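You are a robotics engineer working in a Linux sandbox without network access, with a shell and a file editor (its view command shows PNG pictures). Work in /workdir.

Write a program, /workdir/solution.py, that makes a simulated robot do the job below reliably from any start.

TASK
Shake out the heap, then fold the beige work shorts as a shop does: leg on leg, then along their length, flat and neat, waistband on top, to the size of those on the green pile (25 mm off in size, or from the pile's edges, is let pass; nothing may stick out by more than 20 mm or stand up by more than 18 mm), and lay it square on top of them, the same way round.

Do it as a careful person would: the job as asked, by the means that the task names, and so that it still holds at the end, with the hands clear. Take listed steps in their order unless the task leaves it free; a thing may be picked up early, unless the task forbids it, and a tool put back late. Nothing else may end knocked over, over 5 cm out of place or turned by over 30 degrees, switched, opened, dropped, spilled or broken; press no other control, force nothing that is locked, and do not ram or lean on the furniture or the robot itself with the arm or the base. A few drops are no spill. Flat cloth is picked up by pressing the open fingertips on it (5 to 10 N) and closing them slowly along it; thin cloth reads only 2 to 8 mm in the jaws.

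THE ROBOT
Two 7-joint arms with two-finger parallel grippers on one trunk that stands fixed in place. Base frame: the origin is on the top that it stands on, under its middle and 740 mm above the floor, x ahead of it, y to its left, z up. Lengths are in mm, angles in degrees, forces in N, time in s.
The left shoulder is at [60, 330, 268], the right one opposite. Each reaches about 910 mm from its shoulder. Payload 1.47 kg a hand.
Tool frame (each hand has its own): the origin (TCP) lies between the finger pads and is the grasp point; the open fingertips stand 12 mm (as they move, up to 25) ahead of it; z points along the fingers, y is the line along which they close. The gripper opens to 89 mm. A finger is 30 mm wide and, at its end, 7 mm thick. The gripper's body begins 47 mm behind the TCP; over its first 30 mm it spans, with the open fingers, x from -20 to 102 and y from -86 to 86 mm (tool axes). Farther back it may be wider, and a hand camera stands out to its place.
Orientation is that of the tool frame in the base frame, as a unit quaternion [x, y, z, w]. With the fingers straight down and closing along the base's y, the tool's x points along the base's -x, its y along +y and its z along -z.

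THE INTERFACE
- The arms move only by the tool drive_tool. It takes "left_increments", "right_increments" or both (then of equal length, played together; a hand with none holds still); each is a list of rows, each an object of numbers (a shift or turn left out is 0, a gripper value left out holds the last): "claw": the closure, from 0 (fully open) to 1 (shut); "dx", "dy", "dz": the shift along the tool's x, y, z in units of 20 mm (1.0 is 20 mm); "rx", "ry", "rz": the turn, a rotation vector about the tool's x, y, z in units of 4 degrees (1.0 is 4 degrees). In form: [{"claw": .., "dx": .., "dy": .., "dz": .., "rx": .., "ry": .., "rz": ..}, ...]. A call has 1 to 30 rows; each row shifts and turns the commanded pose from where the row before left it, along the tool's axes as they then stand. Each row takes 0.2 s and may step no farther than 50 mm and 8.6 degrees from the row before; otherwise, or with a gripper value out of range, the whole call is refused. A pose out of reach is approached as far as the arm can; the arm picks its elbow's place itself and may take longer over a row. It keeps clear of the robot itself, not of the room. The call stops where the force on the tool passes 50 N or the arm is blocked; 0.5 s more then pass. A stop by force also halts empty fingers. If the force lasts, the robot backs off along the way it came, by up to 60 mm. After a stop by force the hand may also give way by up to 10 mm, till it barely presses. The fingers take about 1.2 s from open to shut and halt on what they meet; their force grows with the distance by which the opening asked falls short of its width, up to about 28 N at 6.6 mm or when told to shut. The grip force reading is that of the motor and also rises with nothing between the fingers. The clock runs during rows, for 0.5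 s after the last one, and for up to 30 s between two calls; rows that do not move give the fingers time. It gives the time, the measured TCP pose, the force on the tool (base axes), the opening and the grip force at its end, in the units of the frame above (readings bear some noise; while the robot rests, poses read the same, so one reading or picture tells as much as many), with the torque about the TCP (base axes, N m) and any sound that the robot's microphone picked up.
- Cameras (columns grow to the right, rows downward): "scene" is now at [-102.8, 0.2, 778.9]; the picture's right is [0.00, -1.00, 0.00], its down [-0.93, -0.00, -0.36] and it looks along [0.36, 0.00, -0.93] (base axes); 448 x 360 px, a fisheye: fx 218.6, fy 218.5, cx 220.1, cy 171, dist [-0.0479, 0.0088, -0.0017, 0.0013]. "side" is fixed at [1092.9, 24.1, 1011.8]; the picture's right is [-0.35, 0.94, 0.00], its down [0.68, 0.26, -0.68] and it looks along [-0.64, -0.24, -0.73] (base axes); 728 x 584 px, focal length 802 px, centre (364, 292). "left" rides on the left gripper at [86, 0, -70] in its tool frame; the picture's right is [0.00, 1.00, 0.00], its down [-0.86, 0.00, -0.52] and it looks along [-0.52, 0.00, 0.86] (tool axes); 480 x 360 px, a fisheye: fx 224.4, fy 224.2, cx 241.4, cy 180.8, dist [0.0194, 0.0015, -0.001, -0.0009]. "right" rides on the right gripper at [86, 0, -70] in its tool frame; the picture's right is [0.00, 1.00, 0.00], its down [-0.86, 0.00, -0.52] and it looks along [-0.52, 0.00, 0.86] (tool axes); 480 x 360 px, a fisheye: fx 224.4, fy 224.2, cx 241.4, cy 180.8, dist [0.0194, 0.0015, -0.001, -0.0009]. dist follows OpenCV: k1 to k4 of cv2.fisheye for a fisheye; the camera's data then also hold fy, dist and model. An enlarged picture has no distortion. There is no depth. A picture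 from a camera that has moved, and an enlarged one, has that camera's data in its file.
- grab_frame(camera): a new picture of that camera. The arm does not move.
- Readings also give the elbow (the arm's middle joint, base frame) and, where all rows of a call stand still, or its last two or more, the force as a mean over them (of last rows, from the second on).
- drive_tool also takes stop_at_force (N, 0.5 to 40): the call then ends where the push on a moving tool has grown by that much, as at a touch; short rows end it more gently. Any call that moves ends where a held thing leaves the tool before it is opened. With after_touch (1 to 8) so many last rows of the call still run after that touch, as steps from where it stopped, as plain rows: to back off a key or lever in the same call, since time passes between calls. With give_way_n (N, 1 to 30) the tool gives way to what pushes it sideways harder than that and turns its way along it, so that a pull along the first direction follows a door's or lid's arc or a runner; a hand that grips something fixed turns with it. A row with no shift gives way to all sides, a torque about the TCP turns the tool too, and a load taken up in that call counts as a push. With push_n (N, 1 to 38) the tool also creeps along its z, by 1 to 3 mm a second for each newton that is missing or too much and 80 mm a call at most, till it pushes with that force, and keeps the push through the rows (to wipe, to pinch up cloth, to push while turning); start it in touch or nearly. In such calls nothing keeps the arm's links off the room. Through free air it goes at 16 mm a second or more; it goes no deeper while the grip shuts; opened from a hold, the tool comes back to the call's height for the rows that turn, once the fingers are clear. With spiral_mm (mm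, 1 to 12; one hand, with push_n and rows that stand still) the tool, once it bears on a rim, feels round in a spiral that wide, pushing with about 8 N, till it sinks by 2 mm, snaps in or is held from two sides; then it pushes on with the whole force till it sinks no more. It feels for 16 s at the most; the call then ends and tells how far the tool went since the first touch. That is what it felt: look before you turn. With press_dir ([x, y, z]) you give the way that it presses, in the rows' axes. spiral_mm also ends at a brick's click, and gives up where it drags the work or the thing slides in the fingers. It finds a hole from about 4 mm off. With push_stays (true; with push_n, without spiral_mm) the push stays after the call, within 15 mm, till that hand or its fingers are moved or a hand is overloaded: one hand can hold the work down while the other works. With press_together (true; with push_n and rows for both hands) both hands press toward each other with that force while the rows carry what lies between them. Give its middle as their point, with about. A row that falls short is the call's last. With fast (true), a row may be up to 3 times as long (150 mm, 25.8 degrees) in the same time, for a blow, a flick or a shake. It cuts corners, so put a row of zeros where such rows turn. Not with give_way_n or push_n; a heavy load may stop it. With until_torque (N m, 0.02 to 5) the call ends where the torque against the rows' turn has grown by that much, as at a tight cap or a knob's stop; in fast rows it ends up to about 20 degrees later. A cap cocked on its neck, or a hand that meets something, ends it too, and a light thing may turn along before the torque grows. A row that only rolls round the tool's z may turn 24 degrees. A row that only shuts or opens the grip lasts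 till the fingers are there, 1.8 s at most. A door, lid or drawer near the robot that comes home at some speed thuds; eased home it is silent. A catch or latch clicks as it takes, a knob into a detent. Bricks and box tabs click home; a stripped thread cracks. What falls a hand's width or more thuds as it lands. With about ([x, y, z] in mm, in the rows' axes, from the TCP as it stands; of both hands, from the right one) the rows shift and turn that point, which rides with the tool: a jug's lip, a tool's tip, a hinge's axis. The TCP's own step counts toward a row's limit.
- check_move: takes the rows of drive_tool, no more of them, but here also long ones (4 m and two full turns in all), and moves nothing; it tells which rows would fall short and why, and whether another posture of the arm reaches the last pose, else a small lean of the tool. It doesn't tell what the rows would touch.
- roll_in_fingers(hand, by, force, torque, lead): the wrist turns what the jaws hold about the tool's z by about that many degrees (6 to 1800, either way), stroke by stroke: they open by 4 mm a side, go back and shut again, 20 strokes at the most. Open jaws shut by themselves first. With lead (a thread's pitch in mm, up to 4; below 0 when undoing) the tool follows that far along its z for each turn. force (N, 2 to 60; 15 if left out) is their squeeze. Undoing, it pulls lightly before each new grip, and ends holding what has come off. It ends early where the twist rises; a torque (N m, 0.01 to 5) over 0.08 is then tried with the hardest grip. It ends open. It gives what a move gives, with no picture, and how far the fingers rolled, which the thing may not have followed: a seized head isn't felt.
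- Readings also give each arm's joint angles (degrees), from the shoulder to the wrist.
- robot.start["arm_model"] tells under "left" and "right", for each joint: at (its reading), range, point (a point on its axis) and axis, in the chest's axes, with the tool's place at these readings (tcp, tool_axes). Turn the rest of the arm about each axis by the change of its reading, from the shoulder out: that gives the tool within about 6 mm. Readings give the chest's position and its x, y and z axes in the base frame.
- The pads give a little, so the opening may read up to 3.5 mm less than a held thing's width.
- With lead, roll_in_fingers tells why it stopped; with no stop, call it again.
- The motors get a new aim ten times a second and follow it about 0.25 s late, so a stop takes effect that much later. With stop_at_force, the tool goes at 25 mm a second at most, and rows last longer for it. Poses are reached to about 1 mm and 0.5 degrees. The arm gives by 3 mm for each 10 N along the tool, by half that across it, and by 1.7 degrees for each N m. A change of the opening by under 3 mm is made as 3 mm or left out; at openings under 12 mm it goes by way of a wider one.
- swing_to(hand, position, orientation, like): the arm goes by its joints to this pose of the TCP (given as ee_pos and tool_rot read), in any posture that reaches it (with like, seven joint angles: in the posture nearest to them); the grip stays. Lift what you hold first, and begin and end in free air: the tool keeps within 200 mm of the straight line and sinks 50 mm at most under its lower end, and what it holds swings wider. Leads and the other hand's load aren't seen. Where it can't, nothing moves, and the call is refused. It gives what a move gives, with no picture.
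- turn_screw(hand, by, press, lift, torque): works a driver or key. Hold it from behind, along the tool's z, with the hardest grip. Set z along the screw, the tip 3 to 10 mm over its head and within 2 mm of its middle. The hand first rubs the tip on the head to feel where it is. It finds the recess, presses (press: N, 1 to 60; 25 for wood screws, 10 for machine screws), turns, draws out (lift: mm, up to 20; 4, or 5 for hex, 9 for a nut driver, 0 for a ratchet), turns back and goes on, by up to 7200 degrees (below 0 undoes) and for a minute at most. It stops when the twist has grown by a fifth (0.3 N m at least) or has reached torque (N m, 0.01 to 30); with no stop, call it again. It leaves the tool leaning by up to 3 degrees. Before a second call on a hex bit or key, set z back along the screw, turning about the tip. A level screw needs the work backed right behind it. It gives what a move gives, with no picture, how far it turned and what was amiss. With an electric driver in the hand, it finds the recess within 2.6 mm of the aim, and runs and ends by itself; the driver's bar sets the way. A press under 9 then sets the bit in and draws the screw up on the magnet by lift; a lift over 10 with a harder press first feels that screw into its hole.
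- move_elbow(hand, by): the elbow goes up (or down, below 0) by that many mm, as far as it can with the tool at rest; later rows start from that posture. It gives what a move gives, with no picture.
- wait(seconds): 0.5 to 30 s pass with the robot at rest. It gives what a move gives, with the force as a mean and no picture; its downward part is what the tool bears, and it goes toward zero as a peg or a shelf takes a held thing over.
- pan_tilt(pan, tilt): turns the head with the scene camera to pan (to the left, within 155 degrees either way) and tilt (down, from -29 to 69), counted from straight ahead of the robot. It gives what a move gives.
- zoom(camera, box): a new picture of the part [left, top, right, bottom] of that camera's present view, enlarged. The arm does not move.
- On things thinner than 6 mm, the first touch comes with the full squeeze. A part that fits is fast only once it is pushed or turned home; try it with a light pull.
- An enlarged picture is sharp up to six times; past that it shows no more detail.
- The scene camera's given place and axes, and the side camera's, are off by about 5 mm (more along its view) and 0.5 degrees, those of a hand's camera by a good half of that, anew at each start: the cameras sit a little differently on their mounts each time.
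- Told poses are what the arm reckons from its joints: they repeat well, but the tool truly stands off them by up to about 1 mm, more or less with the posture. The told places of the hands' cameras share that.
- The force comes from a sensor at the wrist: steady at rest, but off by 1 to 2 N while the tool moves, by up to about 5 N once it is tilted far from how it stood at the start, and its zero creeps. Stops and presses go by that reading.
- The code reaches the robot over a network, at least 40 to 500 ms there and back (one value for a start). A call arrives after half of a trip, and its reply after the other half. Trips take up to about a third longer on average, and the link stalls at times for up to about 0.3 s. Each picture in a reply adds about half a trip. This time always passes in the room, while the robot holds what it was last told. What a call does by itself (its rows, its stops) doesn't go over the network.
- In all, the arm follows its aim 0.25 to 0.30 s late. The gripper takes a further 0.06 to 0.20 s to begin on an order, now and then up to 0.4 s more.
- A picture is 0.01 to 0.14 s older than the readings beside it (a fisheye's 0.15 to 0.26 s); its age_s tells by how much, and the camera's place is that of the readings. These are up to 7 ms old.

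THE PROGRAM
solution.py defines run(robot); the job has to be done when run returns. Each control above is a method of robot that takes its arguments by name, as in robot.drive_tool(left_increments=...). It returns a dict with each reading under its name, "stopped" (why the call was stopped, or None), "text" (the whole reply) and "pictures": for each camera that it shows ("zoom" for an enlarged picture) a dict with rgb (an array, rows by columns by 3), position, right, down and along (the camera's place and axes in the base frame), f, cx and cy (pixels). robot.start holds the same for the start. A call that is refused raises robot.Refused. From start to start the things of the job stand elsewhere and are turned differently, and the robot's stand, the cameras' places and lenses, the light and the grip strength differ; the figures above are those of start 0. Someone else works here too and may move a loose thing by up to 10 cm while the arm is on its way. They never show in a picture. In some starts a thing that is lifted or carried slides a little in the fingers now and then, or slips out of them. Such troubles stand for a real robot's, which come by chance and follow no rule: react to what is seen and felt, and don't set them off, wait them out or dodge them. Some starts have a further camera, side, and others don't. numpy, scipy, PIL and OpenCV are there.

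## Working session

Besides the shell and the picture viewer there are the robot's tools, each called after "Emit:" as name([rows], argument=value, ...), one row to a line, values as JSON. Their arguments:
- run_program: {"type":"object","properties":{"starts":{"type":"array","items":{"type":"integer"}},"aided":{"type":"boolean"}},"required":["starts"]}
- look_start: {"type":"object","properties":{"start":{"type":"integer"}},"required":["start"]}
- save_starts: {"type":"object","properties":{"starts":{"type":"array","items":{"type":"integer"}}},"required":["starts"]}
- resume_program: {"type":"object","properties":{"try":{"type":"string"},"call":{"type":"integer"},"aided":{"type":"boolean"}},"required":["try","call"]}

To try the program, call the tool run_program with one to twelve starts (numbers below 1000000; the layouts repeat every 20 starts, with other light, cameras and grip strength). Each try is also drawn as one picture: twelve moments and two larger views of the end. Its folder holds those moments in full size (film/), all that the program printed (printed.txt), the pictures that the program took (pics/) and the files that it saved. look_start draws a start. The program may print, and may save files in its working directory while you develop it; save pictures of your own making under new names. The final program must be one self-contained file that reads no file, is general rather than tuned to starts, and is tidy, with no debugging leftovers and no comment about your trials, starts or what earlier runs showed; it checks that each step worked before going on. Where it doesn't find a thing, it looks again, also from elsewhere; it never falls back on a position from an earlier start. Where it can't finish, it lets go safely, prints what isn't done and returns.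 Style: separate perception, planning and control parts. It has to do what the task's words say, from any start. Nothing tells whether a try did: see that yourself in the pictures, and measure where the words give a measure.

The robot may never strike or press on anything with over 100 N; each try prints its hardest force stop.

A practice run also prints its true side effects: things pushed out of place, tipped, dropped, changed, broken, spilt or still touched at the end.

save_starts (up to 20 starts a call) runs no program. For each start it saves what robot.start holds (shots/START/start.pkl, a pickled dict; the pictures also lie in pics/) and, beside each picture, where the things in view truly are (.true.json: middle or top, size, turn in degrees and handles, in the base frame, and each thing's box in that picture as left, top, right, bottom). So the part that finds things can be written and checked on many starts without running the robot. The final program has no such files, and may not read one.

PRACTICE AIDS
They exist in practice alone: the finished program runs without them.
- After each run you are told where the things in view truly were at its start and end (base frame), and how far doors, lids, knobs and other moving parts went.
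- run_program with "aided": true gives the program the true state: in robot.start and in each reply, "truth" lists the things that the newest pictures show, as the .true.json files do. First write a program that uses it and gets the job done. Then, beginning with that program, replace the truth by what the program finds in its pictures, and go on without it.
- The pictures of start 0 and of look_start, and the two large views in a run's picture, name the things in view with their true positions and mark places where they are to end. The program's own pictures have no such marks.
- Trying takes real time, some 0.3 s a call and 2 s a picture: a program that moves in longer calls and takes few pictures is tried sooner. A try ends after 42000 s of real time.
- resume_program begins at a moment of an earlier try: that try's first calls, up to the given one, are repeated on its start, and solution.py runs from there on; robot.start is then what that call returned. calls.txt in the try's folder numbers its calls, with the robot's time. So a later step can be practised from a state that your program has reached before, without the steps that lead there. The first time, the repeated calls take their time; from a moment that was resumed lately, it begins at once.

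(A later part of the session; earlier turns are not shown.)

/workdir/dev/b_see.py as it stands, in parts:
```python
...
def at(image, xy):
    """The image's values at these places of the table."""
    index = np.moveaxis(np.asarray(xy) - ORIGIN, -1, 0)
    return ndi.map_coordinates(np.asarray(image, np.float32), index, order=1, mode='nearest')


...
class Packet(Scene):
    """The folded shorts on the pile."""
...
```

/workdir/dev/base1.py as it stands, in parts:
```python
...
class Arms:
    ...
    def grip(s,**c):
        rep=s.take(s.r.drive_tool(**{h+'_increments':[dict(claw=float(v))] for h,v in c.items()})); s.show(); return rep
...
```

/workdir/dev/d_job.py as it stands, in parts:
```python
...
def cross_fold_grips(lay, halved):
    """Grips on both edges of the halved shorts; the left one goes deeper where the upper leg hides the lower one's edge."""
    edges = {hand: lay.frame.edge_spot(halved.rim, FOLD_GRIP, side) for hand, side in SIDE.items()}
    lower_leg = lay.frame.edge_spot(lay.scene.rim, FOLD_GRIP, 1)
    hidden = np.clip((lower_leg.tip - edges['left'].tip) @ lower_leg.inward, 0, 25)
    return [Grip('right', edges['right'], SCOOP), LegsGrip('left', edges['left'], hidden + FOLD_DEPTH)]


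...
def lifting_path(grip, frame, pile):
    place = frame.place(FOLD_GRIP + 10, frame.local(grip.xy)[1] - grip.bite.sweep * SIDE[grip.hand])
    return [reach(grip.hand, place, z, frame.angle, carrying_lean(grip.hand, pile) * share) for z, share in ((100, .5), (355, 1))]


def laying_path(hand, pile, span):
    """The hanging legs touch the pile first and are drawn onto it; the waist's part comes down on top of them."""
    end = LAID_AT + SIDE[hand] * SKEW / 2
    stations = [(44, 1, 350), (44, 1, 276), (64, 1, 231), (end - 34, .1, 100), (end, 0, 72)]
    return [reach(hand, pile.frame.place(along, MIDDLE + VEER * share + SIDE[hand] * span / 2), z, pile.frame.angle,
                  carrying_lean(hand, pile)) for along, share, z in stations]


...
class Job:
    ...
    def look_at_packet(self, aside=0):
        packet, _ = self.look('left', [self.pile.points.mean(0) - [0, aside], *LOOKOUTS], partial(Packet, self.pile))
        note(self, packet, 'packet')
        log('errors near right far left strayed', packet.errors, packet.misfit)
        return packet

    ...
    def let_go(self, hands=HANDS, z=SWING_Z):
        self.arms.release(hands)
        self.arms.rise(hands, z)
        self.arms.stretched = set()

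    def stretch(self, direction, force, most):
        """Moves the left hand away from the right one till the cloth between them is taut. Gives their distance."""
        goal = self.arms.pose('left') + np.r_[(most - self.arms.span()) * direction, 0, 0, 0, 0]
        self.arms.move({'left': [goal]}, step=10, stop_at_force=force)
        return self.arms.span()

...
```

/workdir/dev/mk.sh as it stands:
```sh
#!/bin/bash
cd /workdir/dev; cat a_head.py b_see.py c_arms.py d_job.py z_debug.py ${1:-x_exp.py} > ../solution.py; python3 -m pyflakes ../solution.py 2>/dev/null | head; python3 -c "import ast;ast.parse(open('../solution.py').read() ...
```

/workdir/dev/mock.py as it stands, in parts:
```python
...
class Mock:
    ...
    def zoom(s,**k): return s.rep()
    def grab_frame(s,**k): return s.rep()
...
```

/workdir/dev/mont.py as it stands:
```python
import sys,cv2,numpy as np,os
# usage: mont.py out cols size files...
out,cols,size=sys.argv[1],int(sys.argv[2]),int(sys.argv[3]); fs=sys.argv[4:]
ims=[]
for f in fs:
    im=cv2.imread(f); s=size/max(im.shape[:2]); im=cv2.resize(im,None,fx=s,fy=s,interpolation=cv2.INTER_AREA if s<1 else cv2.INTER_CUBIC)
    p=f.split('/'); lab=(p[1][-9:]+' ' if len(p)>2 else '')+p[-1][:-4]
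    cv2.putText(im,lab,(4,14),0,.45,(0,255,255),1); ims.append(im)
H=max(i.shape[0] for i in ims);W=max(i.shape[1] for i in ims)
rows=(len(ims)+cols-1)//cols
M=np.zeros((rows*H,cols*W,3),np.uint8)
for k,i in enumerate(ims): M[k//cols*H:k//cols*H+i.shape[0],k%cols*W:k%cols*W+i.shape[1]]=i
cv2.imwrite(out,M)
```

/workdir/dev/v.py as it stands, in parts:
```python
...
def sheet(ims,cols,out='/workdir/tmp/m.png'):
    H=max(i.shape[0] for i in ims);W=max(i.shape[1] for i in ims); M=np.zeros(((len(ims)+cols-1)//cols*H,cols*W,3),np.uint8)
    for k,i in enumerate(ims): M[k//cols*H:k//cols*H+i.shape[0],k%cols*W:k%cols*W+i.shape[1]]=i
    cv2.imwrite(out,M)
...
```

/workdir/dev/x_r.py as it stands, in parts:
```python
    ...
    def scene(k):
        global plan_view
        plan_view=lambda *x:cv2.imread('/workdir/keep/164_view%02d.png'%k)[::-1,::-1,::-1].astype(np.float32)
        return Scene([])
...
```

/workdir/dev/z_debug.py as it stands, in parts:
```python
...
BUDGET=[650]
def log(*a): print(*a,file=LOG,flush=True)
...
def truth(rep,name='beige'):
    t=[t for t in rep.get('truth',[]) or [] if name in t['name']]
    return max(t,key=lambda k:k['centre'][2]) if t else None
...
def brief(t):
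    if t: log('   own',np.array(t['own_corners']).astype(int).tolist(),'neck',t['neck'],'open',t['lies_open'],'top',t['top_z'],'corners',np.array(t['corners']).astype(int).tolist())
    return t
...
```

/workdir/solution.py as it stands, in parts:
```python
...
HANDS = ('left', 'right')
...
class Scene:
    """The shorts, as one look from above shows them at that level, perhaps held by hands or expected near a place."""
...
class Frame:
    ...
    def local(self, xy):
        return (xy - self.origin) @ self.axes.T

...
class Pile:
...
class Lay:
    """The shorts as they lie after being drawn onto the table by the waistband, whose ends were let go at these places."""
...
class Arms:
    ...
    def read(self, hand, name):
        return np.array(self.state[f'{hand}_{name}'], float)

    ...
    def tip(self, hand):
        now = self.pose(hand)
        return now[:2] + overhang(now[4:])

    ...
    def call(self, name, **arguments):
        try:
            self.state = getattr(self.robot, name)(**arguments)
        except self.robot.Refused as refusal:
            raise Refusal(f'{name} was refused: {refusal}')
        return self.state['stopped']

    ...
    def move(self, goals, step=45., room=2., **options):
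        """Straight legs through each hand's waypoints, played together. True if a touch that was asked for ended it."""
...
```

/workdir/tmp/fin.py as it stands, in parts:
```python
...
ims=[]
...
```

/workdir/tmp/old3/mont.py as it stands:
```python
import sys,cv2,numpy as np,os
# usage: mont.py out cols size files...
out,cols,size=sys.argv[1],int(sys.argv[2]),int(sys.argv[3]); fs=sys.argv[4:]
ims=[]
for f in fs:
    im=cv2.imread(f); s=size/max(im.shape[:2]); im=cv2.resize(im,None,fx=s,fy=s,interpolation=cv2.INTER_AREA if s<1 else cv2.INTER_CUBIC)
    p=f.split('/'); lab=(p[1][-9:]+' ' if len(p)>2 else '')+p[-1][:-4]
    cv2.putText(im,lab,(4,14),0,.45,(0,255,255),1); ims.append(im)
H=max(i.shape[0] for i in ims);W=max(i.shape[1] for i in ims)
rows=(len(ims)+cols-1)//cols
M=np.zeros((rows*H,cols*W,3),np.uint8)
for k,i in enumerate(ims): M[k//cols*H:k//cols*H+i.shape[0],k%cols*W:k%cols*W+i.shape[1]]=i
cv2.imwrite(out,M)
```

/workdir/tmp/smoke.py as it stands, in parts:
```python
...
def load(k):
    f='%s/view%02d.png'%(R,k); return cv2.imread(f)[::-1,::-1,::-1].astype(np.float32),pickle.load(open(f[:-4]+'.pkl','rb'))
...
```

```bash
cd /workdir; sed -n 640,830p solution.py
```

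```text
        self.scene = scene
        self.corners = {hand: scene.corner_at(ends[hand]) for hand in HANDS}
        left, right = (self.corners[hand].tip for hand in HANDS)
        self.corners['left'].band, self.corners['right'].band = unit(right - left), unit(left - right)
        self.waist = np.linalg.norm(left - right)
        self.frame, self.lopsided = mirror_frame(scene, left, right)
        self.hips = np.ptp(self.frame.sides(scene.rim, [250]))

    def shows_waist(self):
        return WAIST - 70 < self.waist < WAIST + 25

    def is_wide(self, leeway=1.):
        return self.shows_waist() and self.hips > HIPS - 20 * leeway

    def is_flat(self, leeway):
        return self.is_wide(leeway) and self.waist > WAIST - 48 and self.lopsided < 10 + 4 * leeway

    def halving_error(self, halved):
        """How far the outline of the halved shorts is from that of this lay's left half."""
        length = min(440, self.frame.local(np.array([self.scene.edge - 25, self.frame.origin[1] + 140]))[0])
        stations = np.arange(40, length, 20)
        right, left = self.frame.sides(halved.rim, stations)
        wanted = self.frame.sides(self.scene.rim, stations)[1]
        near = self.frame.extent(halved.rim)[0]
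        return max(np.abs(left - wanted).max(), -right.min(), np.abs(right[stations < 240]).max(), -near)


# ---------------------------------------------------------------- control

SWING_Z = 150.  # lower down, a move by the joints might touch the table


class Arms:
    def __init__(self, robot):
        self.robot, self.state = robot, robot.start
        self.chains = {hand: Chain(hand, robot.start) for hand in HANDS}
        self.holding = {}       # the grips of the hands that hold the shorts, the older one first
        self.stretched = set()  # the hands that are to work with the elbow swung in

    def read(self, hand, name):
        return np.array(self.state[f'{hand}_{name}'], float)

    def pose(self, hand, yaw_near=None):
        if yaw_near is None:
            yaw_near = self.chains[hand].yaw_guess(self.read(hand, 'joint angles'))
        return pose_of(self.read(hand, 'ee_pos'), self.read(hand, 'tool_rot'), yaw_near)

    def tip(self, hand):
        now = self.pose(hand)
        return now[:2] + overhang(now[4:])

    def span(self):
        return np.linalg.norm(self.tip('left') - self.tip('right'))

    def call(self, name, **arguments):
        try:
            self.state = getattr(self.robot, name)(**arguments)
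        except self.robot.Refused as refusal:
            raise Refusal(f'{name} was refused: {refusal}')
        return self.state['stopped']

    def forget(self, hands):
        self.holding = {hand: grip for hand, grip in self.holding.items() if hand not in hands}

    def check_hold(self):
        if empty := [hand for hand in self.holding if self.read(hand, 'width') < .6]:
            self.forget(empty)
            raise Setback(f'the {empty[0]} hand has lost the shorts')

    def rows(self, hand, path):
        place, turn, rows = self.read(hand, 'ee_pos'), Rot.from_quat(self.read(hand, 'tool_rot')), []
        for target in path:
            shift = turn.inv().apply(target[:3] - place) / 20
            spin = (turn.inv() * rotation(target)).as_rotvec(degrees=True) / 4
            rows.append(dict(zip(('dx', 'dy', 'dz', 'rx', 'ry', 'rz'), map(float, (*shift, *spin)))))
            place, turn = target[:3], rotation(target)
        return rows

    def move(self, goals, step=45., room=2., **options):
        """Straight legs through each hand's waypoints, played together. True if a touch that was asked for ended it."""
        paths = sample({hand: np.vstack([self.pose(hand), ways]) for hand, ways in goals.items()}, step, 8)
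        while any(paths.values()):
            for hand, path in paths.items():
                self.make_room(hand, path, room)
            count = 30 if options else min(self.foreseeable(hand, path) for hand, path in paths.items())
            parts, paths = ({hand: path[part] for hand, path in paths.items()} for part in (np.s_[:count], np.s_[count:]))
            rows = {f'{hand}_increments': self.rows(hand, part) for hand, part in parts.items()}
            stopped = self.call('drive_tool', **rows, **options)
            self.check_hold()
            if stopped and 'stop_at_force' in options and 'as was asked' in stopped:
                return True
            if stopped:
                raise Setback(stopped)
            for hand, part in parts.items():
                if np.linalg.norm(part[-1][:3] - self.read(hand, 'ee_pos')) > 15:
                    raise Setback(f'the {hand} arm fell short')
        return False

    def foreseeable(self, hand, path):
        """How many steps to go at once: few near the shoulder's dead point, where the elbow may stray toward the wall."""
        postures, _ = self.chains[hand].follow(self.read(hand, 'joint angles'), path[:26])
        return next((i + 4 for i, q in enumerate(postures) if hand == 'right' and off_dead_point(q) < .33), 30)

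    def make_room(self, hand, path, wanted):
        """Takes another posture first, if high enough for that, where the present one lacks room along this path."""
        chain, joints = self.chains[hand], self.read(hand, 'joint angles')
        room = chain.follow(joints, sample({hand: np.array([self.pose(hand), *path])}, 45, 10)[hand])[1]
        if room < min(wanted, chain.room(joints) - 5):
            ways = [self.pose(hand), *path]
            better = self.foresee(hand, ways)[1]
            if better > max(room + 10, -10) and ways[0][2] > SWING_Z:
                with suppress(Refusal):
                    return self.swing(hand, ways)
            if room < -10:
                raise Setback(f'the {hand} arm has no room for its move')

    def foresee(self, hand, ways, others_joints=None):
        """The posture to begin these waypoints in and the least room along them, with the other arm at rest."""
        if others_joints is None:
            others_joints = self.read(other(hand), 'joint angles')
        body = self.chains[other(hand)].body(others_joints)
        return self.chains[hand].best_posture(ways, self.read(hand, 'joint angles'), hand in self.stretched, body)

    def swing(self, hand, ways, joints=None):
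        if joints is None:
            joints, _ = self.foresee(hand, ways)
        stopped = self.call('swing_to', hand=hand, position=ways[0][:3].tolist(),
                            orientation=rotation(ways[0]).as_quat().tolist(), like=joints.tolist())
        if stopped:
            raise Setback(stopped)
        self.check_hold()

    def begin(self, hand, ways, joints=None):
        """Goes through free air to the first waypoint, in the posture that suits all of them."""
        self.rise([hand])
        try:
            self.swing(hand, ways, joints)
        except Refusal:
            middle = (self.pose(hand) + ways[0]) / 2
            out = middle[:2] - BASE[hand]
            self.swing(hand, [reach(hand, BASE[hand] + unit(out) * max(np.linalg.norm(out), 430), 380, middle[3])])
            try:
                self.swing(hand, ways, joints)
            except Refusal:
                self.move({hand: ways[:1]}, room=15)

    def begin_both(self, ways):
        postures = best_pair(self.chains, ways, self.stretched)
        for hand in HANDS[::-1]:
            self.begin(hand, ways[hand], postures[hand])

    def jaws(self, openings):
        self.call('drive_tool', **{f'{hand}_increments': [{'claw': float(1 - mm / 89)}] for hand, mm in openings.items()})

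    def pinch(self, grips, force=7):
        """Presses the open fingertips on the cloth and closes them along it."""
        self.jaws({grip.hand: grip.bite.opening for grip in grips})
        self.move({grip.hand: grip.approach()[1:] for grip in grips})
        rows = {}
        for grip in grips:
            opening, sweep = grip.bite.opening, grip.bite.sweep
            shift = sweep * np.sign(grip.inward @ heading(grip.yaw - 90)) / 160
            closing = [{'claw': float(1 - mm / 89), 'dy': float(shift)} for mm in np.linspace(opening, 12, 9)[1:]]
            rows[f'{grip.hand}_increments'] = [{'claw': 1 - opening / 89}] * 4 + closing + [{'claw': 1.}]
        self.call('drive_tool', push_n=force, **rows)
        self.move({grip.hand: [self.pose(grip.hand) + [0, 0, 8, 0, 0, 0]] for grip in grips})
        self.tighten([grip.hand for grip in grips])
        self.holding |= {grip.hand: grip for grip in grips if self.read(grip.hand, 'width') > 1}

    def tighten(self, hands):
        """Jaws that have halted before their full squeeze are eased and shut again."""
        for _ in range(3):
            weak = [hand for hand in hands if self.read(hand, 'grasp_force') < 14]
            if not weak:
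                return
            self.jaws({hand: self.read(hand, 'width') + 3 for hand in weak})
            self.jaws({hand: 0 for hand in weak})

    def release(self, hands, opening=40):
        """Opens the jaws and draws the fingers back out of the cloth."""
        self.forget(hands)
        self.jaws({hand: opening for hand in hands})
        if low := self.below(hands, SWING_Z):
            self.move({hand: [p - np.r_[rotation(p).apply([0, 0, 70]), 0, 0, 0]] for hand, p in low.items()}, 20, -np.inf)

    def rise(self, hands, z=SWING_Z):
        if low := self.below(hands, z - 10):
            self.move({hand: [reach(hand, p[:2], z, p[3])] for hand, p in low.items()}, room=-np.inf)

    def below(self, hands, z):
        return {hand: self.pose(hand) for hand in hands if self.pose(hand)[2] < z}
```

```bash
cd /workdir; cat tmp/pl.py | head -30; grep -n "trouble\|log(" dev/d_job.py; ls keep/063/063_start199/pics | grep png | awk -F_ '$1>=180 && $1<=222' | tr '\n' ' '; cat > dev/x_r2.py <<'E'
import glob,json
def vary(): pass
def trouble(*a,**k): pass
def pic(f):
    p=json.load(open(f[:-4]+'.json')); p={a:(np.array(v) if isinstance(v,list) else v) for a,v in p.items()}; p['rgb']=cv2.imread(f)[...,::-1].copy(); return p
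def pics(a,b): return [pic(glob.glob('/workdir/keep/063/063_start199/pics/%03d_*.png'%k)[0]) for k in range(a,b+1)]
def setup():
    sc=Scene(pics(183,185)); pile=Pile(pics(211,212)); halved=Scene(pics(216,218),18)
    C=sorted([c.tip for c in sc.corners],key=lambda t:t[0])[:2]; C.sort(key=lambda t:-t[1])
    return Lay(sc,dict(zip(HANDS,C))),halved,pile
def _run(robot):
    job=Job(robot); arms=job.arms; BUDGET[0]=1e4
    lay,halved,pile=pickle.load(open('/workdir/tmp/s199.pkl','rb')) if 0 else setup(); job.pile=pile; job.edge=lay.scene.edge
    grips=cross_fold_grips(lay, halved); arms.holding={g.hand:g for g in grips}
    lift = {grip.hand: lifting_path(grip, lay.frame, pile) for grip in grips}
    arms.stretched = {'right'}
    def see(tag):
        log('SEE',tag,'span',arms.span(),[pile.frame.local(arms.tip(h)) for h in HANDS])
        brief(truth(robot.zoom(camera='scene',box=[60,20,320,230]))); robot.grab_frame(camera='right'); robot.grab_frame(camera='left')
    arms.call('wait',seconds=.5); see('peek')
    arms.move(lift, step=30); see('lift')
    span = job.stretch(lay.frame.axes[1], 2.5, arms.span() + 200) - 4; see('stretch')
    ways = {hand: laying_path(hand, pile, span) for hand in HANDS}
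    arms.move({hand: way[:1] for hand, way in ways.items()}, step=30); see('hang')
    arms.move({hand: way[1:] for hand, way in ways.items()}, step=25); see('laid')
    job.let_go(z=220); see('free'); job.look_at_packet()
E
sh dev/mk.sh x_r2.py; cd tmp; python3 -c "
exec(open('../solution.py').read())
lay,h,p=setup(); print(lay.waist,lay.frame.origin,lay.frame.angle,p.frame.origin,p.frame.angle,[(g.xy,g.bite) for g in cross_fold_grips(lay,h)])"
```

```text
import sys,json; __name__='x'
exec(open('/workdir/dev/v.py').read()); log=lambda *a:None
def pic(f):
    p=json.load(open(f[:-4]+'.json')); p={a:(np.array(v) if isinstance(v,list) else v) for a,v in p.items()}; p['rgb']=cv2.imread(f)[...,::-1].copy(); return p
277:        log('pile', self.pile.frame.origin, self.pile.frame.angle, self.pile.extent)
282:        log('errors near right far left strayed', packet.errors, packet.misfit)
293:                log('confirm', grip.hand, spot.tip, place - spot.tip, most)
319:            log('MISS', [(grip.hand, grip.bite, arms.read(grip.hand, 'width')) for grip in grips])
370:        log('trail', hand, *([grip.camera, grip.turn()] if isinstance(grip, EndGrip) else []))
378:        trouble(self, 'hang', hand)  # debug
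403:        log('eases', spot.tip, [(grip.hand, round(grip.yaw), round(ease)) for grip, ease in eases.items()])
419:            log('first', own.hand, own.xy, own.yaw, bearing(corner.inward), 'ease', self.ease(own), self.ease(helper))
445:            log('far tip')
454:        log('pull_out', hand)
462:        log('far ends', np.array([merit(corner) for corner in scene.corners]))
473:        log('second', corner.tip, np.linalg.norm(corner.tip - holder))
478:        log('draw_out', grip.xy)
503:        log('span', span - 3)
512:        trouble(self, 'spread')  # debug
548:        log('F1')
552:        trouble(self, 'F1', ways=ways)  # debug
566:        log('F2', [grip.spot.tip for grip in grips])
571:        log('span', span)
574:        trouble(self, 'F2')  # debug
590:                log('HARD PAT')
656:                log('FLAW', flaw)
661:                log('SETBACK', setback)
183_right.png 184_zoom.png 185_zoom.png 186_zoom.png 187_zoom.png 192_right.png 193_zoom.png 194_left.png 195_zoom.png 211_left.png 212_zoom.png 216_right.png 217_zoom.png 218_zoom.png 371.59890294758435 [215.5 -39.4] 1.4421332770601794 [267.3 265.7] 5.5 [(array([451.8, -25.1]), Bite(opening=32.0, inset=10.0, sweep=10.0, tilt=5.0)), (array([447.2, 201.1]), Bite(opening=np.float64(44.18273047358201), inset=np.float64(15.091365236791006), sweep=np.float64(20.091365236791006), tilt=10.0))]
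```

Emit:
resume_program(try="063_start199", call=200, aided=true)

```text
start 199: the program ran to its end; ended at 370 s after 31 calls; force stops 0; side effects: none; picture: runs/064_start199/film.png
truly, at the start (base frame, mm): beige work shorts middle [321.0, -200.0, 30.0], its own corners (two of the hem, then the upper outer ends) [[369.0, -188.0, 1.0], [320.0, -87.0, 1.0], [205.0, -114.0, 4.0], [239.0, -254.0, 3.0]], the middle of its top edge [267.0, -135.0, 1.0], 19% lying open
truly, at the end (base frame, mm): beige work shorts middle [406.0, 422.0, 47.0], its own corners (two of the hem, then the upper outer ends) [[320.0, 580.0, 44.0], [350.0, 537.0, 34.0], [273.0, 456.0, 60.0], [304.0, 459.0, 44.0]], the middle of its top edge [264.0, 347.0, 45.0], 30% lying open
```

```bash
cd /workdir; cp bak/solution063.py solution.py; cut -c1-210 runs/064_start199/log.txt; python3 dev/mont.py tmp/m.png 6 330 $(ls runs/064_start199/pics/*.png | grep -v /000_)
```

```text
lay [209.2 146.3] [ 221.8 -225.1] 371.59890294758435 [215.5 -39.4] 1.4421332770601794 7.088285 495.01272572819937
t=341.2 r=1708 wait L[450, 190, 99, 8, 3, -25] F[ 2.  -0.8 -1.1] w3.6 g28 m127 R[452, -18, 32, -2, 0, 5] F[0.1 0.  0.6] w2.4 g28 m105  | [35, -1, -23, 145, 43, 35, -16] [36, 22, 2, 124, 6, 30, 34] gap 102
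SEE peek span 194.33579801027753 [array([ 174.9, -104. ]), array([ 157. , -297.5])]
   own [[587, 251, -65], [615, 217, -68], [241, 141, 23], [230, 137, 11]] neck [219.0, 10.0, 18.0] open 0.36 top 98.0 corners [[599, -15, -37], [580, 263, -62], [219, 151, 8], [218, -15, 13]]
t=344.9 r=1738 drive L[455, 192, 355, 2, 2, -25] F[ 1.9 -0.9 -1.8] w3.6 g28 m134 R[461, -18, 355, 1, -1, 6] F[ 0.2  0.3 -0.9] w2.4 g28 m88  | [34, -20, -23, 119, 17, 72, 9] [34, 4, 2, 93, 5, 81, 34] gap 65
SEE lift span 196.53064819813375 [array([ 179.8, -101.9]), array([ 165.6, -297.9])]
   own [[470, 250, 138], [522, 211, 135], [388, 152, 148], [463, 151, 114]] neck [417.0, 47.0, 89.0] open 0.14 top 354.0 corners [[500, -22, 222], [521, 221, 176], [382, 176, 141], [433, -23, 304]]
t=348.2 r=1762 drive L[453, 235, 355, 2, 2, -25] F[ 1.8 -2.7 -1.8] w3.6 g28 m132 R[460, -16, 355, 1, -1, 6] F[ 0.1  2.2 -1. ] w2.4 g28 m89 stopped in row 6 (left hand): the force on the tool changed by as much 
SEE stretch span 237.8465296035121 [array([182.3, -59.2]), array([ 165. , -296.4])]
   own [[470, 274, 134], [517, 235, 134], [385, 169, 155], [464, 174, 118]] neck [412.0, 78.0, 89.0] open 0.13 top 354.0 corners [[519, 248, 201], [455, 277, 136], [431, -15, 303], [500, -9, 293]]
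t=351.8 r=1789 drive L[287, 531, 350, 5, 3, -25] F[ 2.5 -1.3 -1.3] w3.6 g28 m122 R[309, 282, 351, 6, 2, 13] F[ 0.3  0.6 -0.6] w2.4 g28 m105  | [16, -39, -51, 117, -6, 99, -20] [57, 29, 15, 62, -5, 76, 65] gap 1
SEE hang span 234.1781027740529 [array([ 45.1, 252. ]), array([44.7, 17.9])]
   own [[303, 573, 128], [346, 538, 127], [219, 464, 151], [297, 475, 113]] neck [247.0, 375.0, 84.0] open 0.13 top 349.0 corners [[347, 293, 289], [348, 550, 194], [288, 575, 130], [282, 283, 310]]
t=356.0 r=1829 drive L[480, 538, 72, 6, 2, -25] F[ 0.9 -2.   0.5] w3.6 g28 m113 R[495, 288, 74, 5, 7, 17] F[-0.3  0.8  1.4] w2.4 g28 m105  | [90, -39, -121, 116, -13, 55, -19] [47, 56, 11, 64, -7, 43, 51] gap 1
SEE laid span 233.4103030150206 [array([237.5, 240.1]), array([232.2,   6.7])]
   own [[321, 578, 48], [350, 537, 34], [274, 455, 61], [304, 459, 44]] neck [264.0, 348.0, 47.0] open 0.3 top 80.0 corners [[537, 300, 50], [514, 555, 49], [321, 581, 62], [283, 294, 47]]
t=358.1 r=1850 drive L[480, 539, 72, 6, 2, -25] F[ 2.1 -1.1 -0.1] w39.6 g0 m113 R[494, 287, 73, 5, 7, 17] F[ 0.  -0.2  0.4] w40.4 g0 m105  | [90, -39, -121, 116, -13, 55, -19] [47, 56, 11, 64, -7, 43, 51] gap 1
t=359.8 r=1862 drive L[477, 569, 135, 6, 2, -25] F[ 1.9 -0.5 -0.5] w39.6 g0 m103 R[486, 267, 139, 5, 7, 17] F[0.  0.2 0.4] w40.4 g0 m105  | [87, -35, -117, 110, -9, 66, -22] [45, 46, 12, 71, -6, 46, 51] gap 169
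t=361.4 r=1863 drive L[477, 568, 220, 6, 0, 0] F[ 0.7  0.2 -0.4] w39.6 g0 m54 R[482, 261, 220, 5, 10, 13] F[-0.1  0.   0.3] w40.4 g0 m105  | [80, -8, -107, 115, -8, 63, -17] [48, 42, 10, 64, -8, 59, 53] gap 137
SEE free span 300.8274101580558 [array([237.8, 280.5]), array([217.5, -19.6])]
   own [[320, 580, 44], [350, 537, 34], [273, 456, 60], [304, 459, 44]] neck [264.0, 347.0, 45.0] open 0.3 top 80.0 corners [[532, 303, 57], [513, 557, 48], [320, 585, 58], [282, 294, 46]]
t=364.4 r=1866 swing L[477, 568, 220, 6, 0, 0] F[ 0.5  0.  -0.1] w39.6 g0 m55 R[249, -335, 849, 0, 70, 0] F[-0.1 -0.7 -0.4] w40.4 g0 m49  | [80, -8, -107, 115, -9, 63, -17] [-8, -42, -1, 69, 8, 83, -5] gap 436
t=367.1 r=1868 swing L[290, 418, 490, 0, 15, 0] F[ 0.9 -0.6  0.9] w39.6 g0 m164 R[250, -335, 850, 0, 70, 0] F[ 0.1 -0.9 -0.2] w40.4 g0 m49  | [0, -48, -11, 114, -6, 98, -10] [-8, -41, -1, 68, 8, 83, -5] gap 436
t=368.6 r=1869 drive L[290, 418, 489, 0, 15, 0] F[ 1.  -0.5  1. ] w79.6 g0 m164 R[250, -335, 850, 0, 70, 0] F[ 0.2 -1.1 -0.3] w40.4 g0 m49  | [0, -48, -11, 114, -6, 98, -10] [-8, -41, -1, 68, 8, 83, -5] gap 436
VIEW 1 packet t=369
   own [[320, 580, 44], [350, 537, 34], [273, 456, 60], [304, 459, 44]] neck [264.0, 347.0, 45.0] open 0.3 top 80.0 corners [[532, 303, 57], [513, 557, 48], [320, 585, 58], [282, 294, 46]]
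errors near right far left strayed [-1.   2.   9.2 12.3  0. ] 12.324887906696688
```

View /workdir/tmp/m.png

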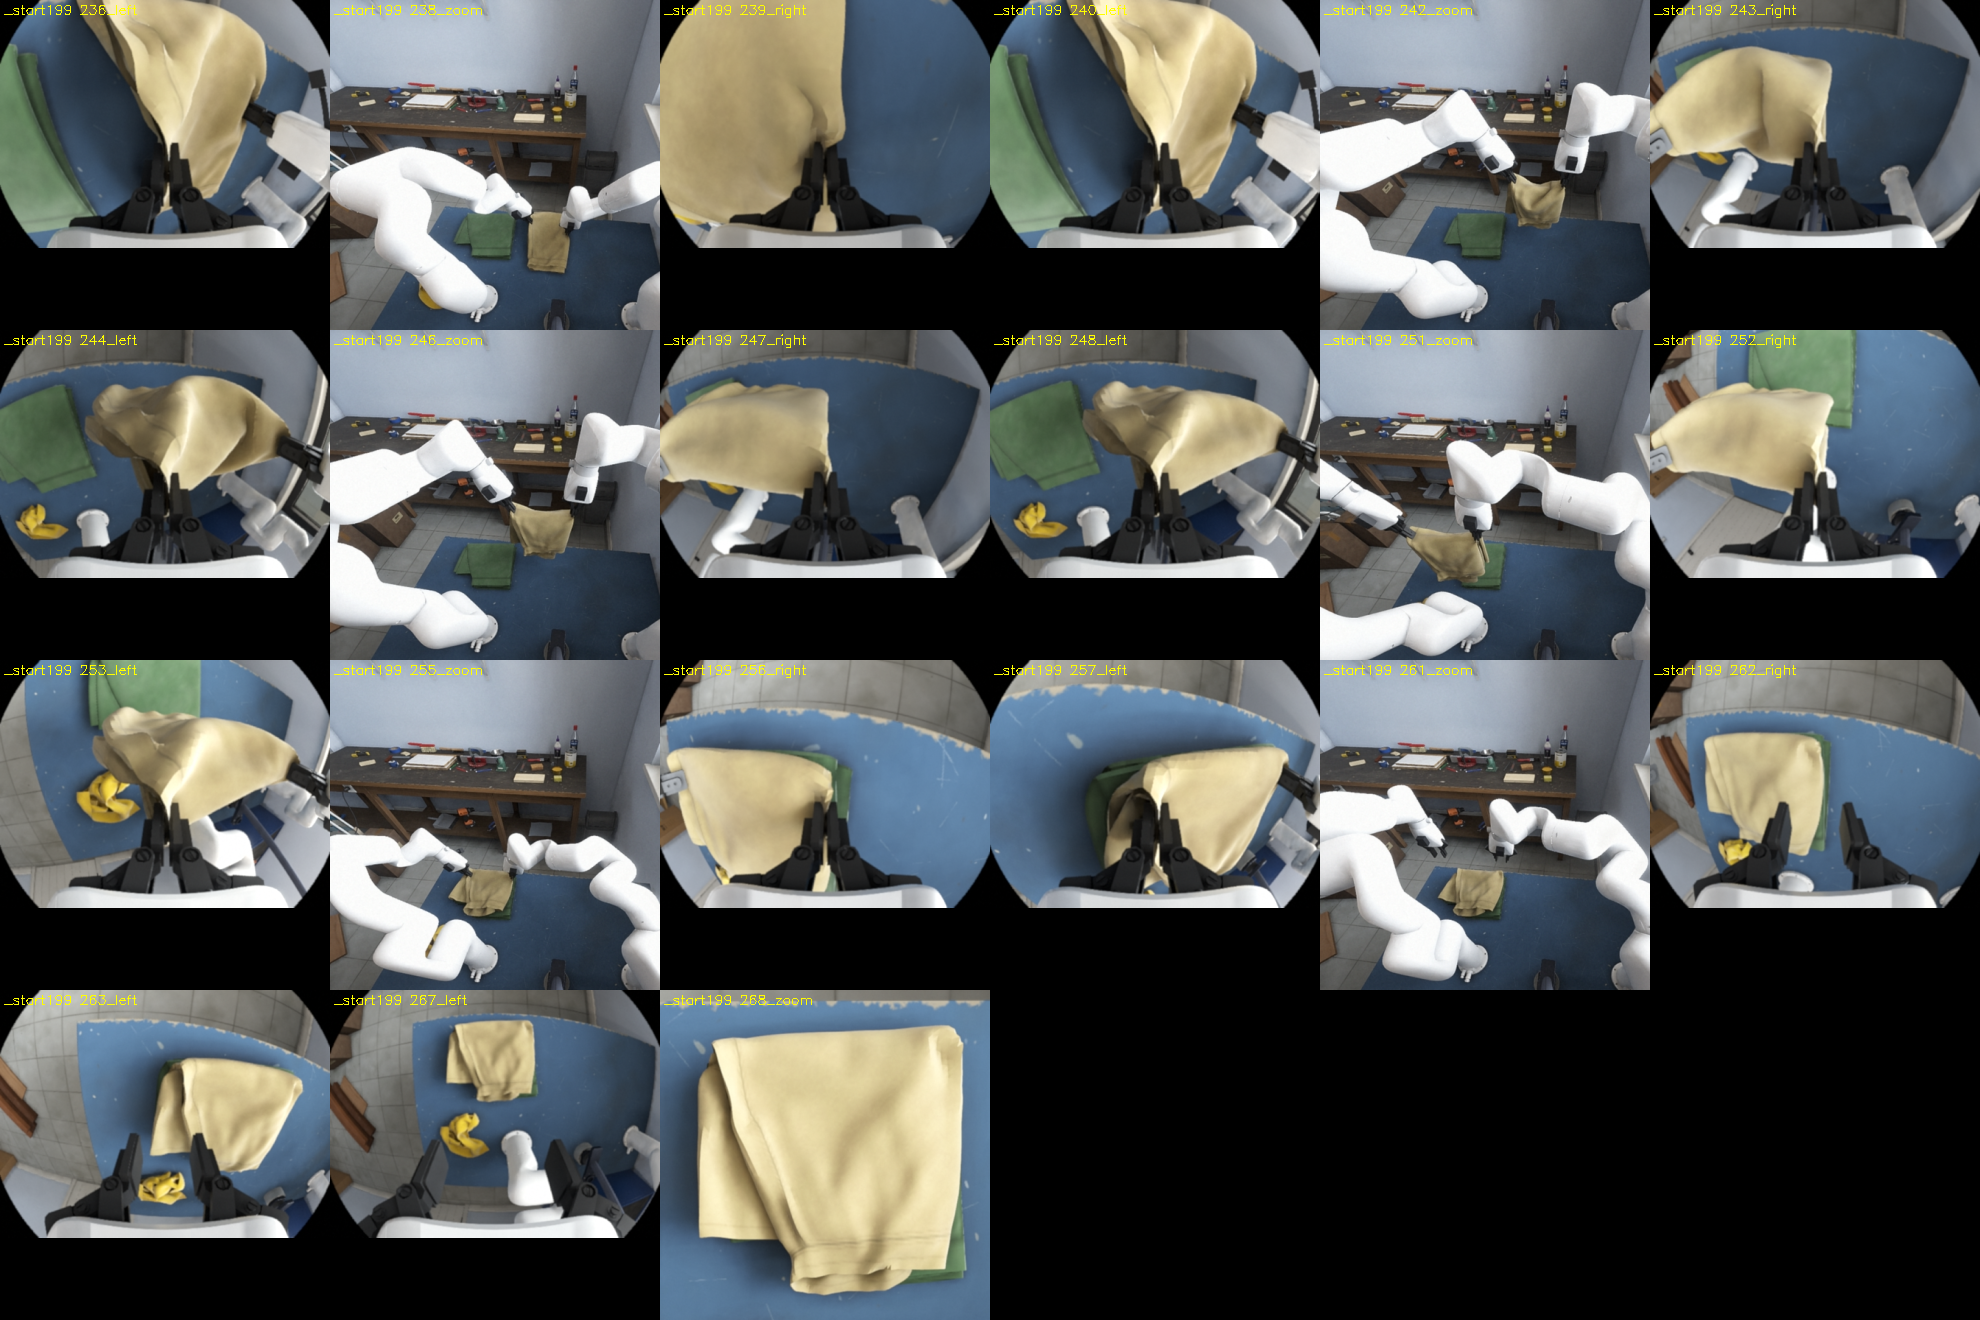

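```bash
cd /workdir; cat > tmp/rw.py <<'E'
import sys,re,glob
for f in sorted(glob.glob('runs/05[5-9]*/log.txt')+glob.glob('runs/06*/log.txt')):
    L=open(f).read().split('\n'); st=0
    for i,l in enumerate(L):
        if l.startswith('F2'): st=1
        if st and l.startswith('span'):
            w=re.findall(r' w([\d.]+) ',L[i-1]); e=[k for k in L[i:] if k.startswith('errors')]; o=[k for k in L[i:] if 'neck' in k]
            print(f[5:17],w,l[:10],e[0][35:70] if e else '',re.search(r'own.*neck \[.*?\]',o[0]).group(0)[34:] if o else ''); st=0
E
python3 tmp/rw.py; ls runs | cut -c1-3 | uniq | tr '\n' ' '
```

```text
057_start162 ['5.7', '3.5'] span 206.0 [  2.1  -3.3  -0.8 -11.9   0. ] 11. ], [279, 454, 34], [261, 443, 46]] neck [268.0, 278.0, 42.0]
057_start163 ['4.1', '4.1'] span 202.6 [-4.6  4.2  9.3 -6.4  0. ] 13.87950 ], [259, 451, 41], [251, 422, 47]] neck [274.0, 272.0, 34.0]
057_start164 ['7.5', '2.4'] span 220.5 [ -4.3 -99.6 -21.1  -6.3   0. ] 99. , [330, 396, 36], [348, 507, 50]] neck [358.0, 323.0, 72.0]
057_start165 ['7.6', '4.4'] span 207.3 [-8.  -3.5  0.8 -8.3  0. ] 8.770170 ], [337, 484, 36], [356, 483, 53]] neck [352.0, 328.0, 35.0]
057_start167 ['5.5', '3.6'] span 205.1 [-2.9 -0.   6.  -2.1  0. ] 8.939776 ], [351, 419, 42], [339, 401, 47]] neck [361.0, 233.0, 35.0]
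057_start168 ['6.8', '3.4'] span 204.3 [-7.4  2.3  1.6 -1.6  0. ] 9.011721 ], [365, 442, 42], [367, 422, 51]] neck [379.0, 274.0, 33.0]
057_start170 ['6.0', '4.3'] span 191.4 [ -0.4 -10.5   8.9  -8.9   0. ] 10. ], [332, 478, 42], [344, 470, 50]] neck [360.0, 322.0, 33.0]
057_start171 ['6.0', '3.6'] span 205.7 [ 2.1 -1.2 14.3 -0.8  0. ] 14.31523 ], [304, 463, 40], [299, 429, 47]] neck [324.0, 285.0, 33.0]
057_start173 ['6.9', '9.6'] span 220.8 [-1.2 -1.6 -0.1  8.   0. ] 9.594544 ], [372, 488, 42], [359, 451, 52]] neck [384.0, 304.0, 34.0]
057_start175 ['3.6', '3.1'] span 221.3 [-5.7  3.   1.4 -2.4  0. ] 7.065720 ], [248, 533, 39], [247, 492, 50]] neck [278.0, 354.0, 33.0]
057_start176 ['4.7', '3.7'] span 204.2 [ 1.1 -0.4  4.5 -0.9  0. ] 4.547660 ], [349, 494, 38], [336, 470, 44]] neck [346.0, 311.0, 33.0]
057_start179 ['3.5', '2.3'] span 232.5 [-3.3  2.6 -3.1 -7.   0. ] 9.603916 ], [299, 468, 63], [265, 439, 50]] neck [282.0, 306.0, 33.0]
060_start164 ['3.9', '2.4'] span 203.4 [-4.6  0.5 -0.8  5.2  0. ] 5.229523 ], [351, 548, 40], [329, 509, 51]] neck [347.0, 363.0, 33.0]
062_start208 ['6.7', '2.4'] span 225.3 [-12.8  -1.6 -14.1  17.1   0. ] 18. ], [404, 467, 36], [358, 427, 50]] neck [368.0, 278.0, 35.0]
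062_start209 ['4.0', '3.6'] span 205.1 [ -6.5  -3.6 -10.2   4.7   0. ] 10. ], [253, 525, 41], [243, 492, 55]] neck [243.0, 348.0, 34.0]
062_start210 ['4.9', '4.1'] span 203.5 [ -0.2  -2.2 -15.4  11.2   0. ] 15. ], [341, 487, 33], [343, 484, 58]] neck [366.0, 316.0, 35.0]
062_start212 ['4.4', '9.5'] span 220.5 [ 5.4 -1.3 -6.9  1.1  0. ] 12.33167 ], [301, 498, 35], [287, 473, 48]] neck [283.0, 316.0, 36.0]
062_start213 ['3.6', '6.1'] span 210.5 [ -5.9  -9.2 -16.2   7.8   0. ] 16. ], [339, 459, 25], [348, 444, 53]] neck [375.0, 313.0, 34.0]
062_start214 ['4.8', '3.7'] span 201.1 [ -1.8   9.3 -11.6  16.6   0. ] 16. ], [301, 500, 39], [295, 482, 53]] neck [296.0, 317.0, 38.0]
062_start215 ['3.5', '4.0'] span 206.1 [ -7.9   1.2 -16.9  -0.7   0. ] 16. ], [237, 519, 37], [238, 496, 52]] neck [266.0, 343.0, 37.0]
062_start216 ['4.7', '3.6'] span 201.1 [ 3.5 -5.3 -5.8 -3.8  0. ] 9.335761 ], [348, 492, 41], [335, 470, 48]] neck [338.0, 312.0, 34.0]
062_start217 ['4.0', '3.6'] span 202.8 [ -4.2  -2.7 -11.5   1.3   0. ] 11. ], [228, 498, 40], [231, 475, 53]] neck [247.0, 319.0, 34.0]
062_start218 ['4.0', '2.9'] span 216.7 [ -3.7  -4.1 -11.6   9.2   0. ] 13. ], [262, 481, 39], [253, 452, 51]] neck [273.0, 302.0, 34.0]
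062_start219 ['7.2', '4.1'] span 204.1 [ -2.6   4.3 -11.7  -0.8   0. ] 11. ], [254, 457, 36], [256, 439, 50]] neck [286.0, 278.0, 36.0]
062_start221 ['4.8', '4.5'] span 200.7 [ 0.6  2.6 -3.6 19.8  0. ] 19.80529 ], [276, 486, 38], [256, 487, 43]] neck [246.0, 311.0, 46.0]
003 004 005 006 007 008 009 010 011 012 013 014 015 016 017 018 019 020 021 022 023 024 025 026 027 028 029 030 031 032 033 034 035 036 037 038 039 040 041 042 043 044 045 046 047 048 049 050 051 052 053 054 055 056 057 058 059 060 061 062 063 064 
```

```bash
cd /workdir; cat > tmp/c199.py <<'E'
import sys; sys.argv=sys.argv[:1]
exec(open('/workdir/tmp/fin.py').read().split('ims=[]')[0])
def pics(d,a,b): return [pic(glob.glob(d+'/pics/%03d_*.png'%k)[0]) for k in range(a,b+1)]
d='/workdir/runs/063_start199'; pile=Pile(pics(d,211,212)); ims=[]
for P in (Packet(pile,pics(d,248,249)),Packet(pile,pics('/workdir/runs/064_start199',267,268))):
    print(P.errors)
    s=2; F=pile.frame; xy=F.origin+np.stack(np.meshgrid(np.arange(320,-50,-1/s),np.arange(360,-40,-1/s),indexing='ij'),-1)@F.axes
    im=np.dstack([at(P.view[...,k],xy) for k in (2,1,0)]); im=(im*.8).clip(0,255).astype(np.uint8).copy()
    for l in F.local(pile.rim)[::3]: cv2.circle(im,(int((360-l[1])*s),int((320-l[0])*s)),1,(0,0,255),-1)
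    ims.append(im)
sheet(ims,2)
E
python3 tmp/c199.py
```

```text
[17. 40. 24. 22.  0.]
[-1.  2.  9. 12.  0.]
```

View /workdir/tmp/m.png

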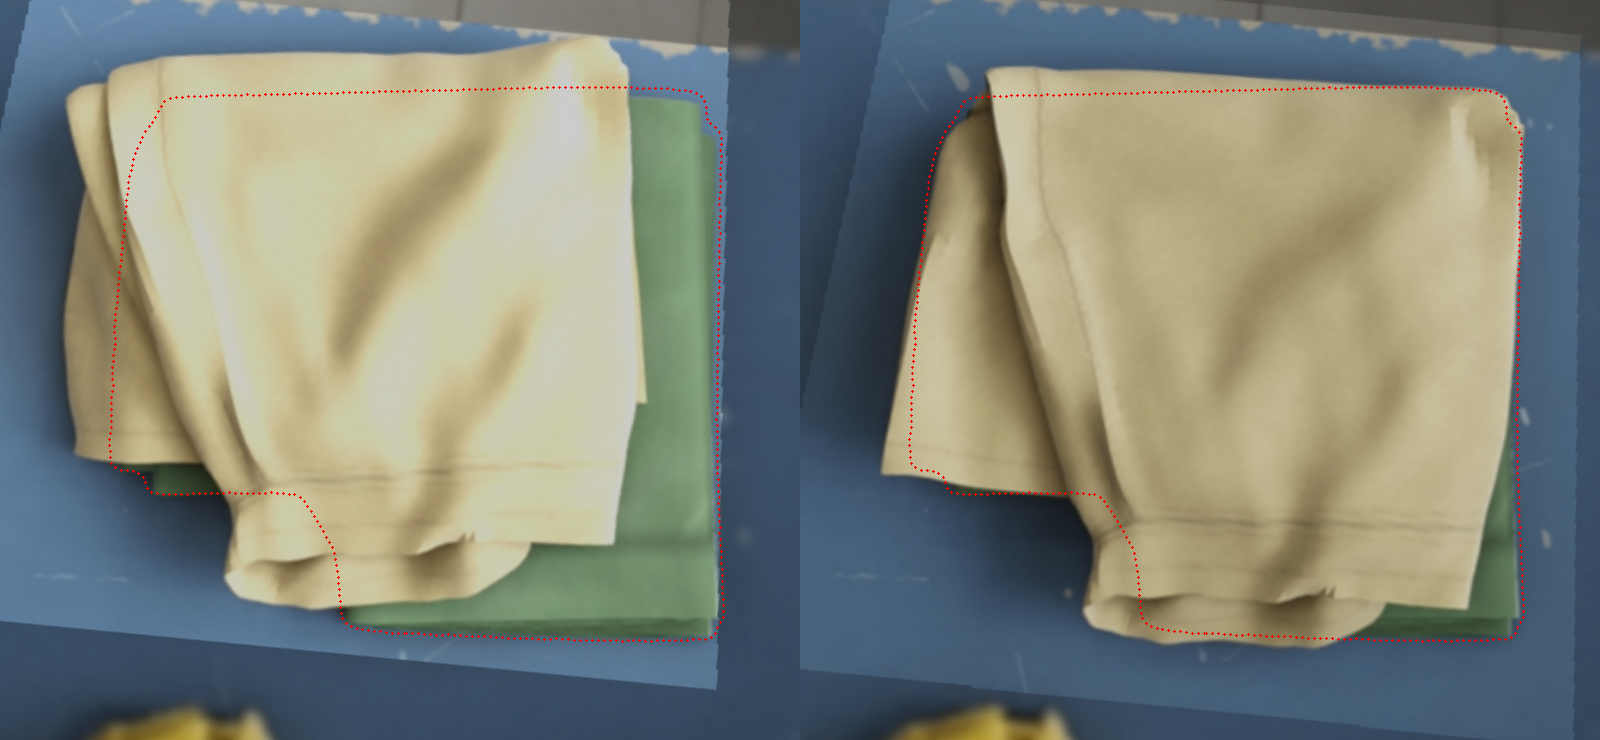

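```bash
cd /workdir; ls runs/057_start179/pics | head -3; ls runs/062_start208/pics | wc -l;  python3 tmp/fin.py runs/057_start179 runs/062_start208 runs/062_start218 runs/057_start175 keep/061/061_start18[1239]
```

```text
000_left.json
000_left.png
000_right.json
124
179 err [-6.  5. -1. -7.] size [279. 289.] pile [273. 301.]
208 err [-13.  -2. -14.  17.] size [274. 323.] pile [275. 304.]
218 err [ -4.  -4. -12.   9.] size [267. 317.] pile [275. 304.]
175 err [-1.  5.  4. -3.] size [280. 294.] pile [275. 302.]
181 err [ 9. -1. 10. -9.] size [278. 297.] pile [277. 305.]
182 err [ -8.  -2.   6. -10.] size [291. 297.] pile [276. 305.]
183 err [-2.  0. -0. -8.] size [277. 295.] pile [275. 304.]
189 err [ 7.  5.  8. -9.] size [280. 293.] pile [278. 307.]
```

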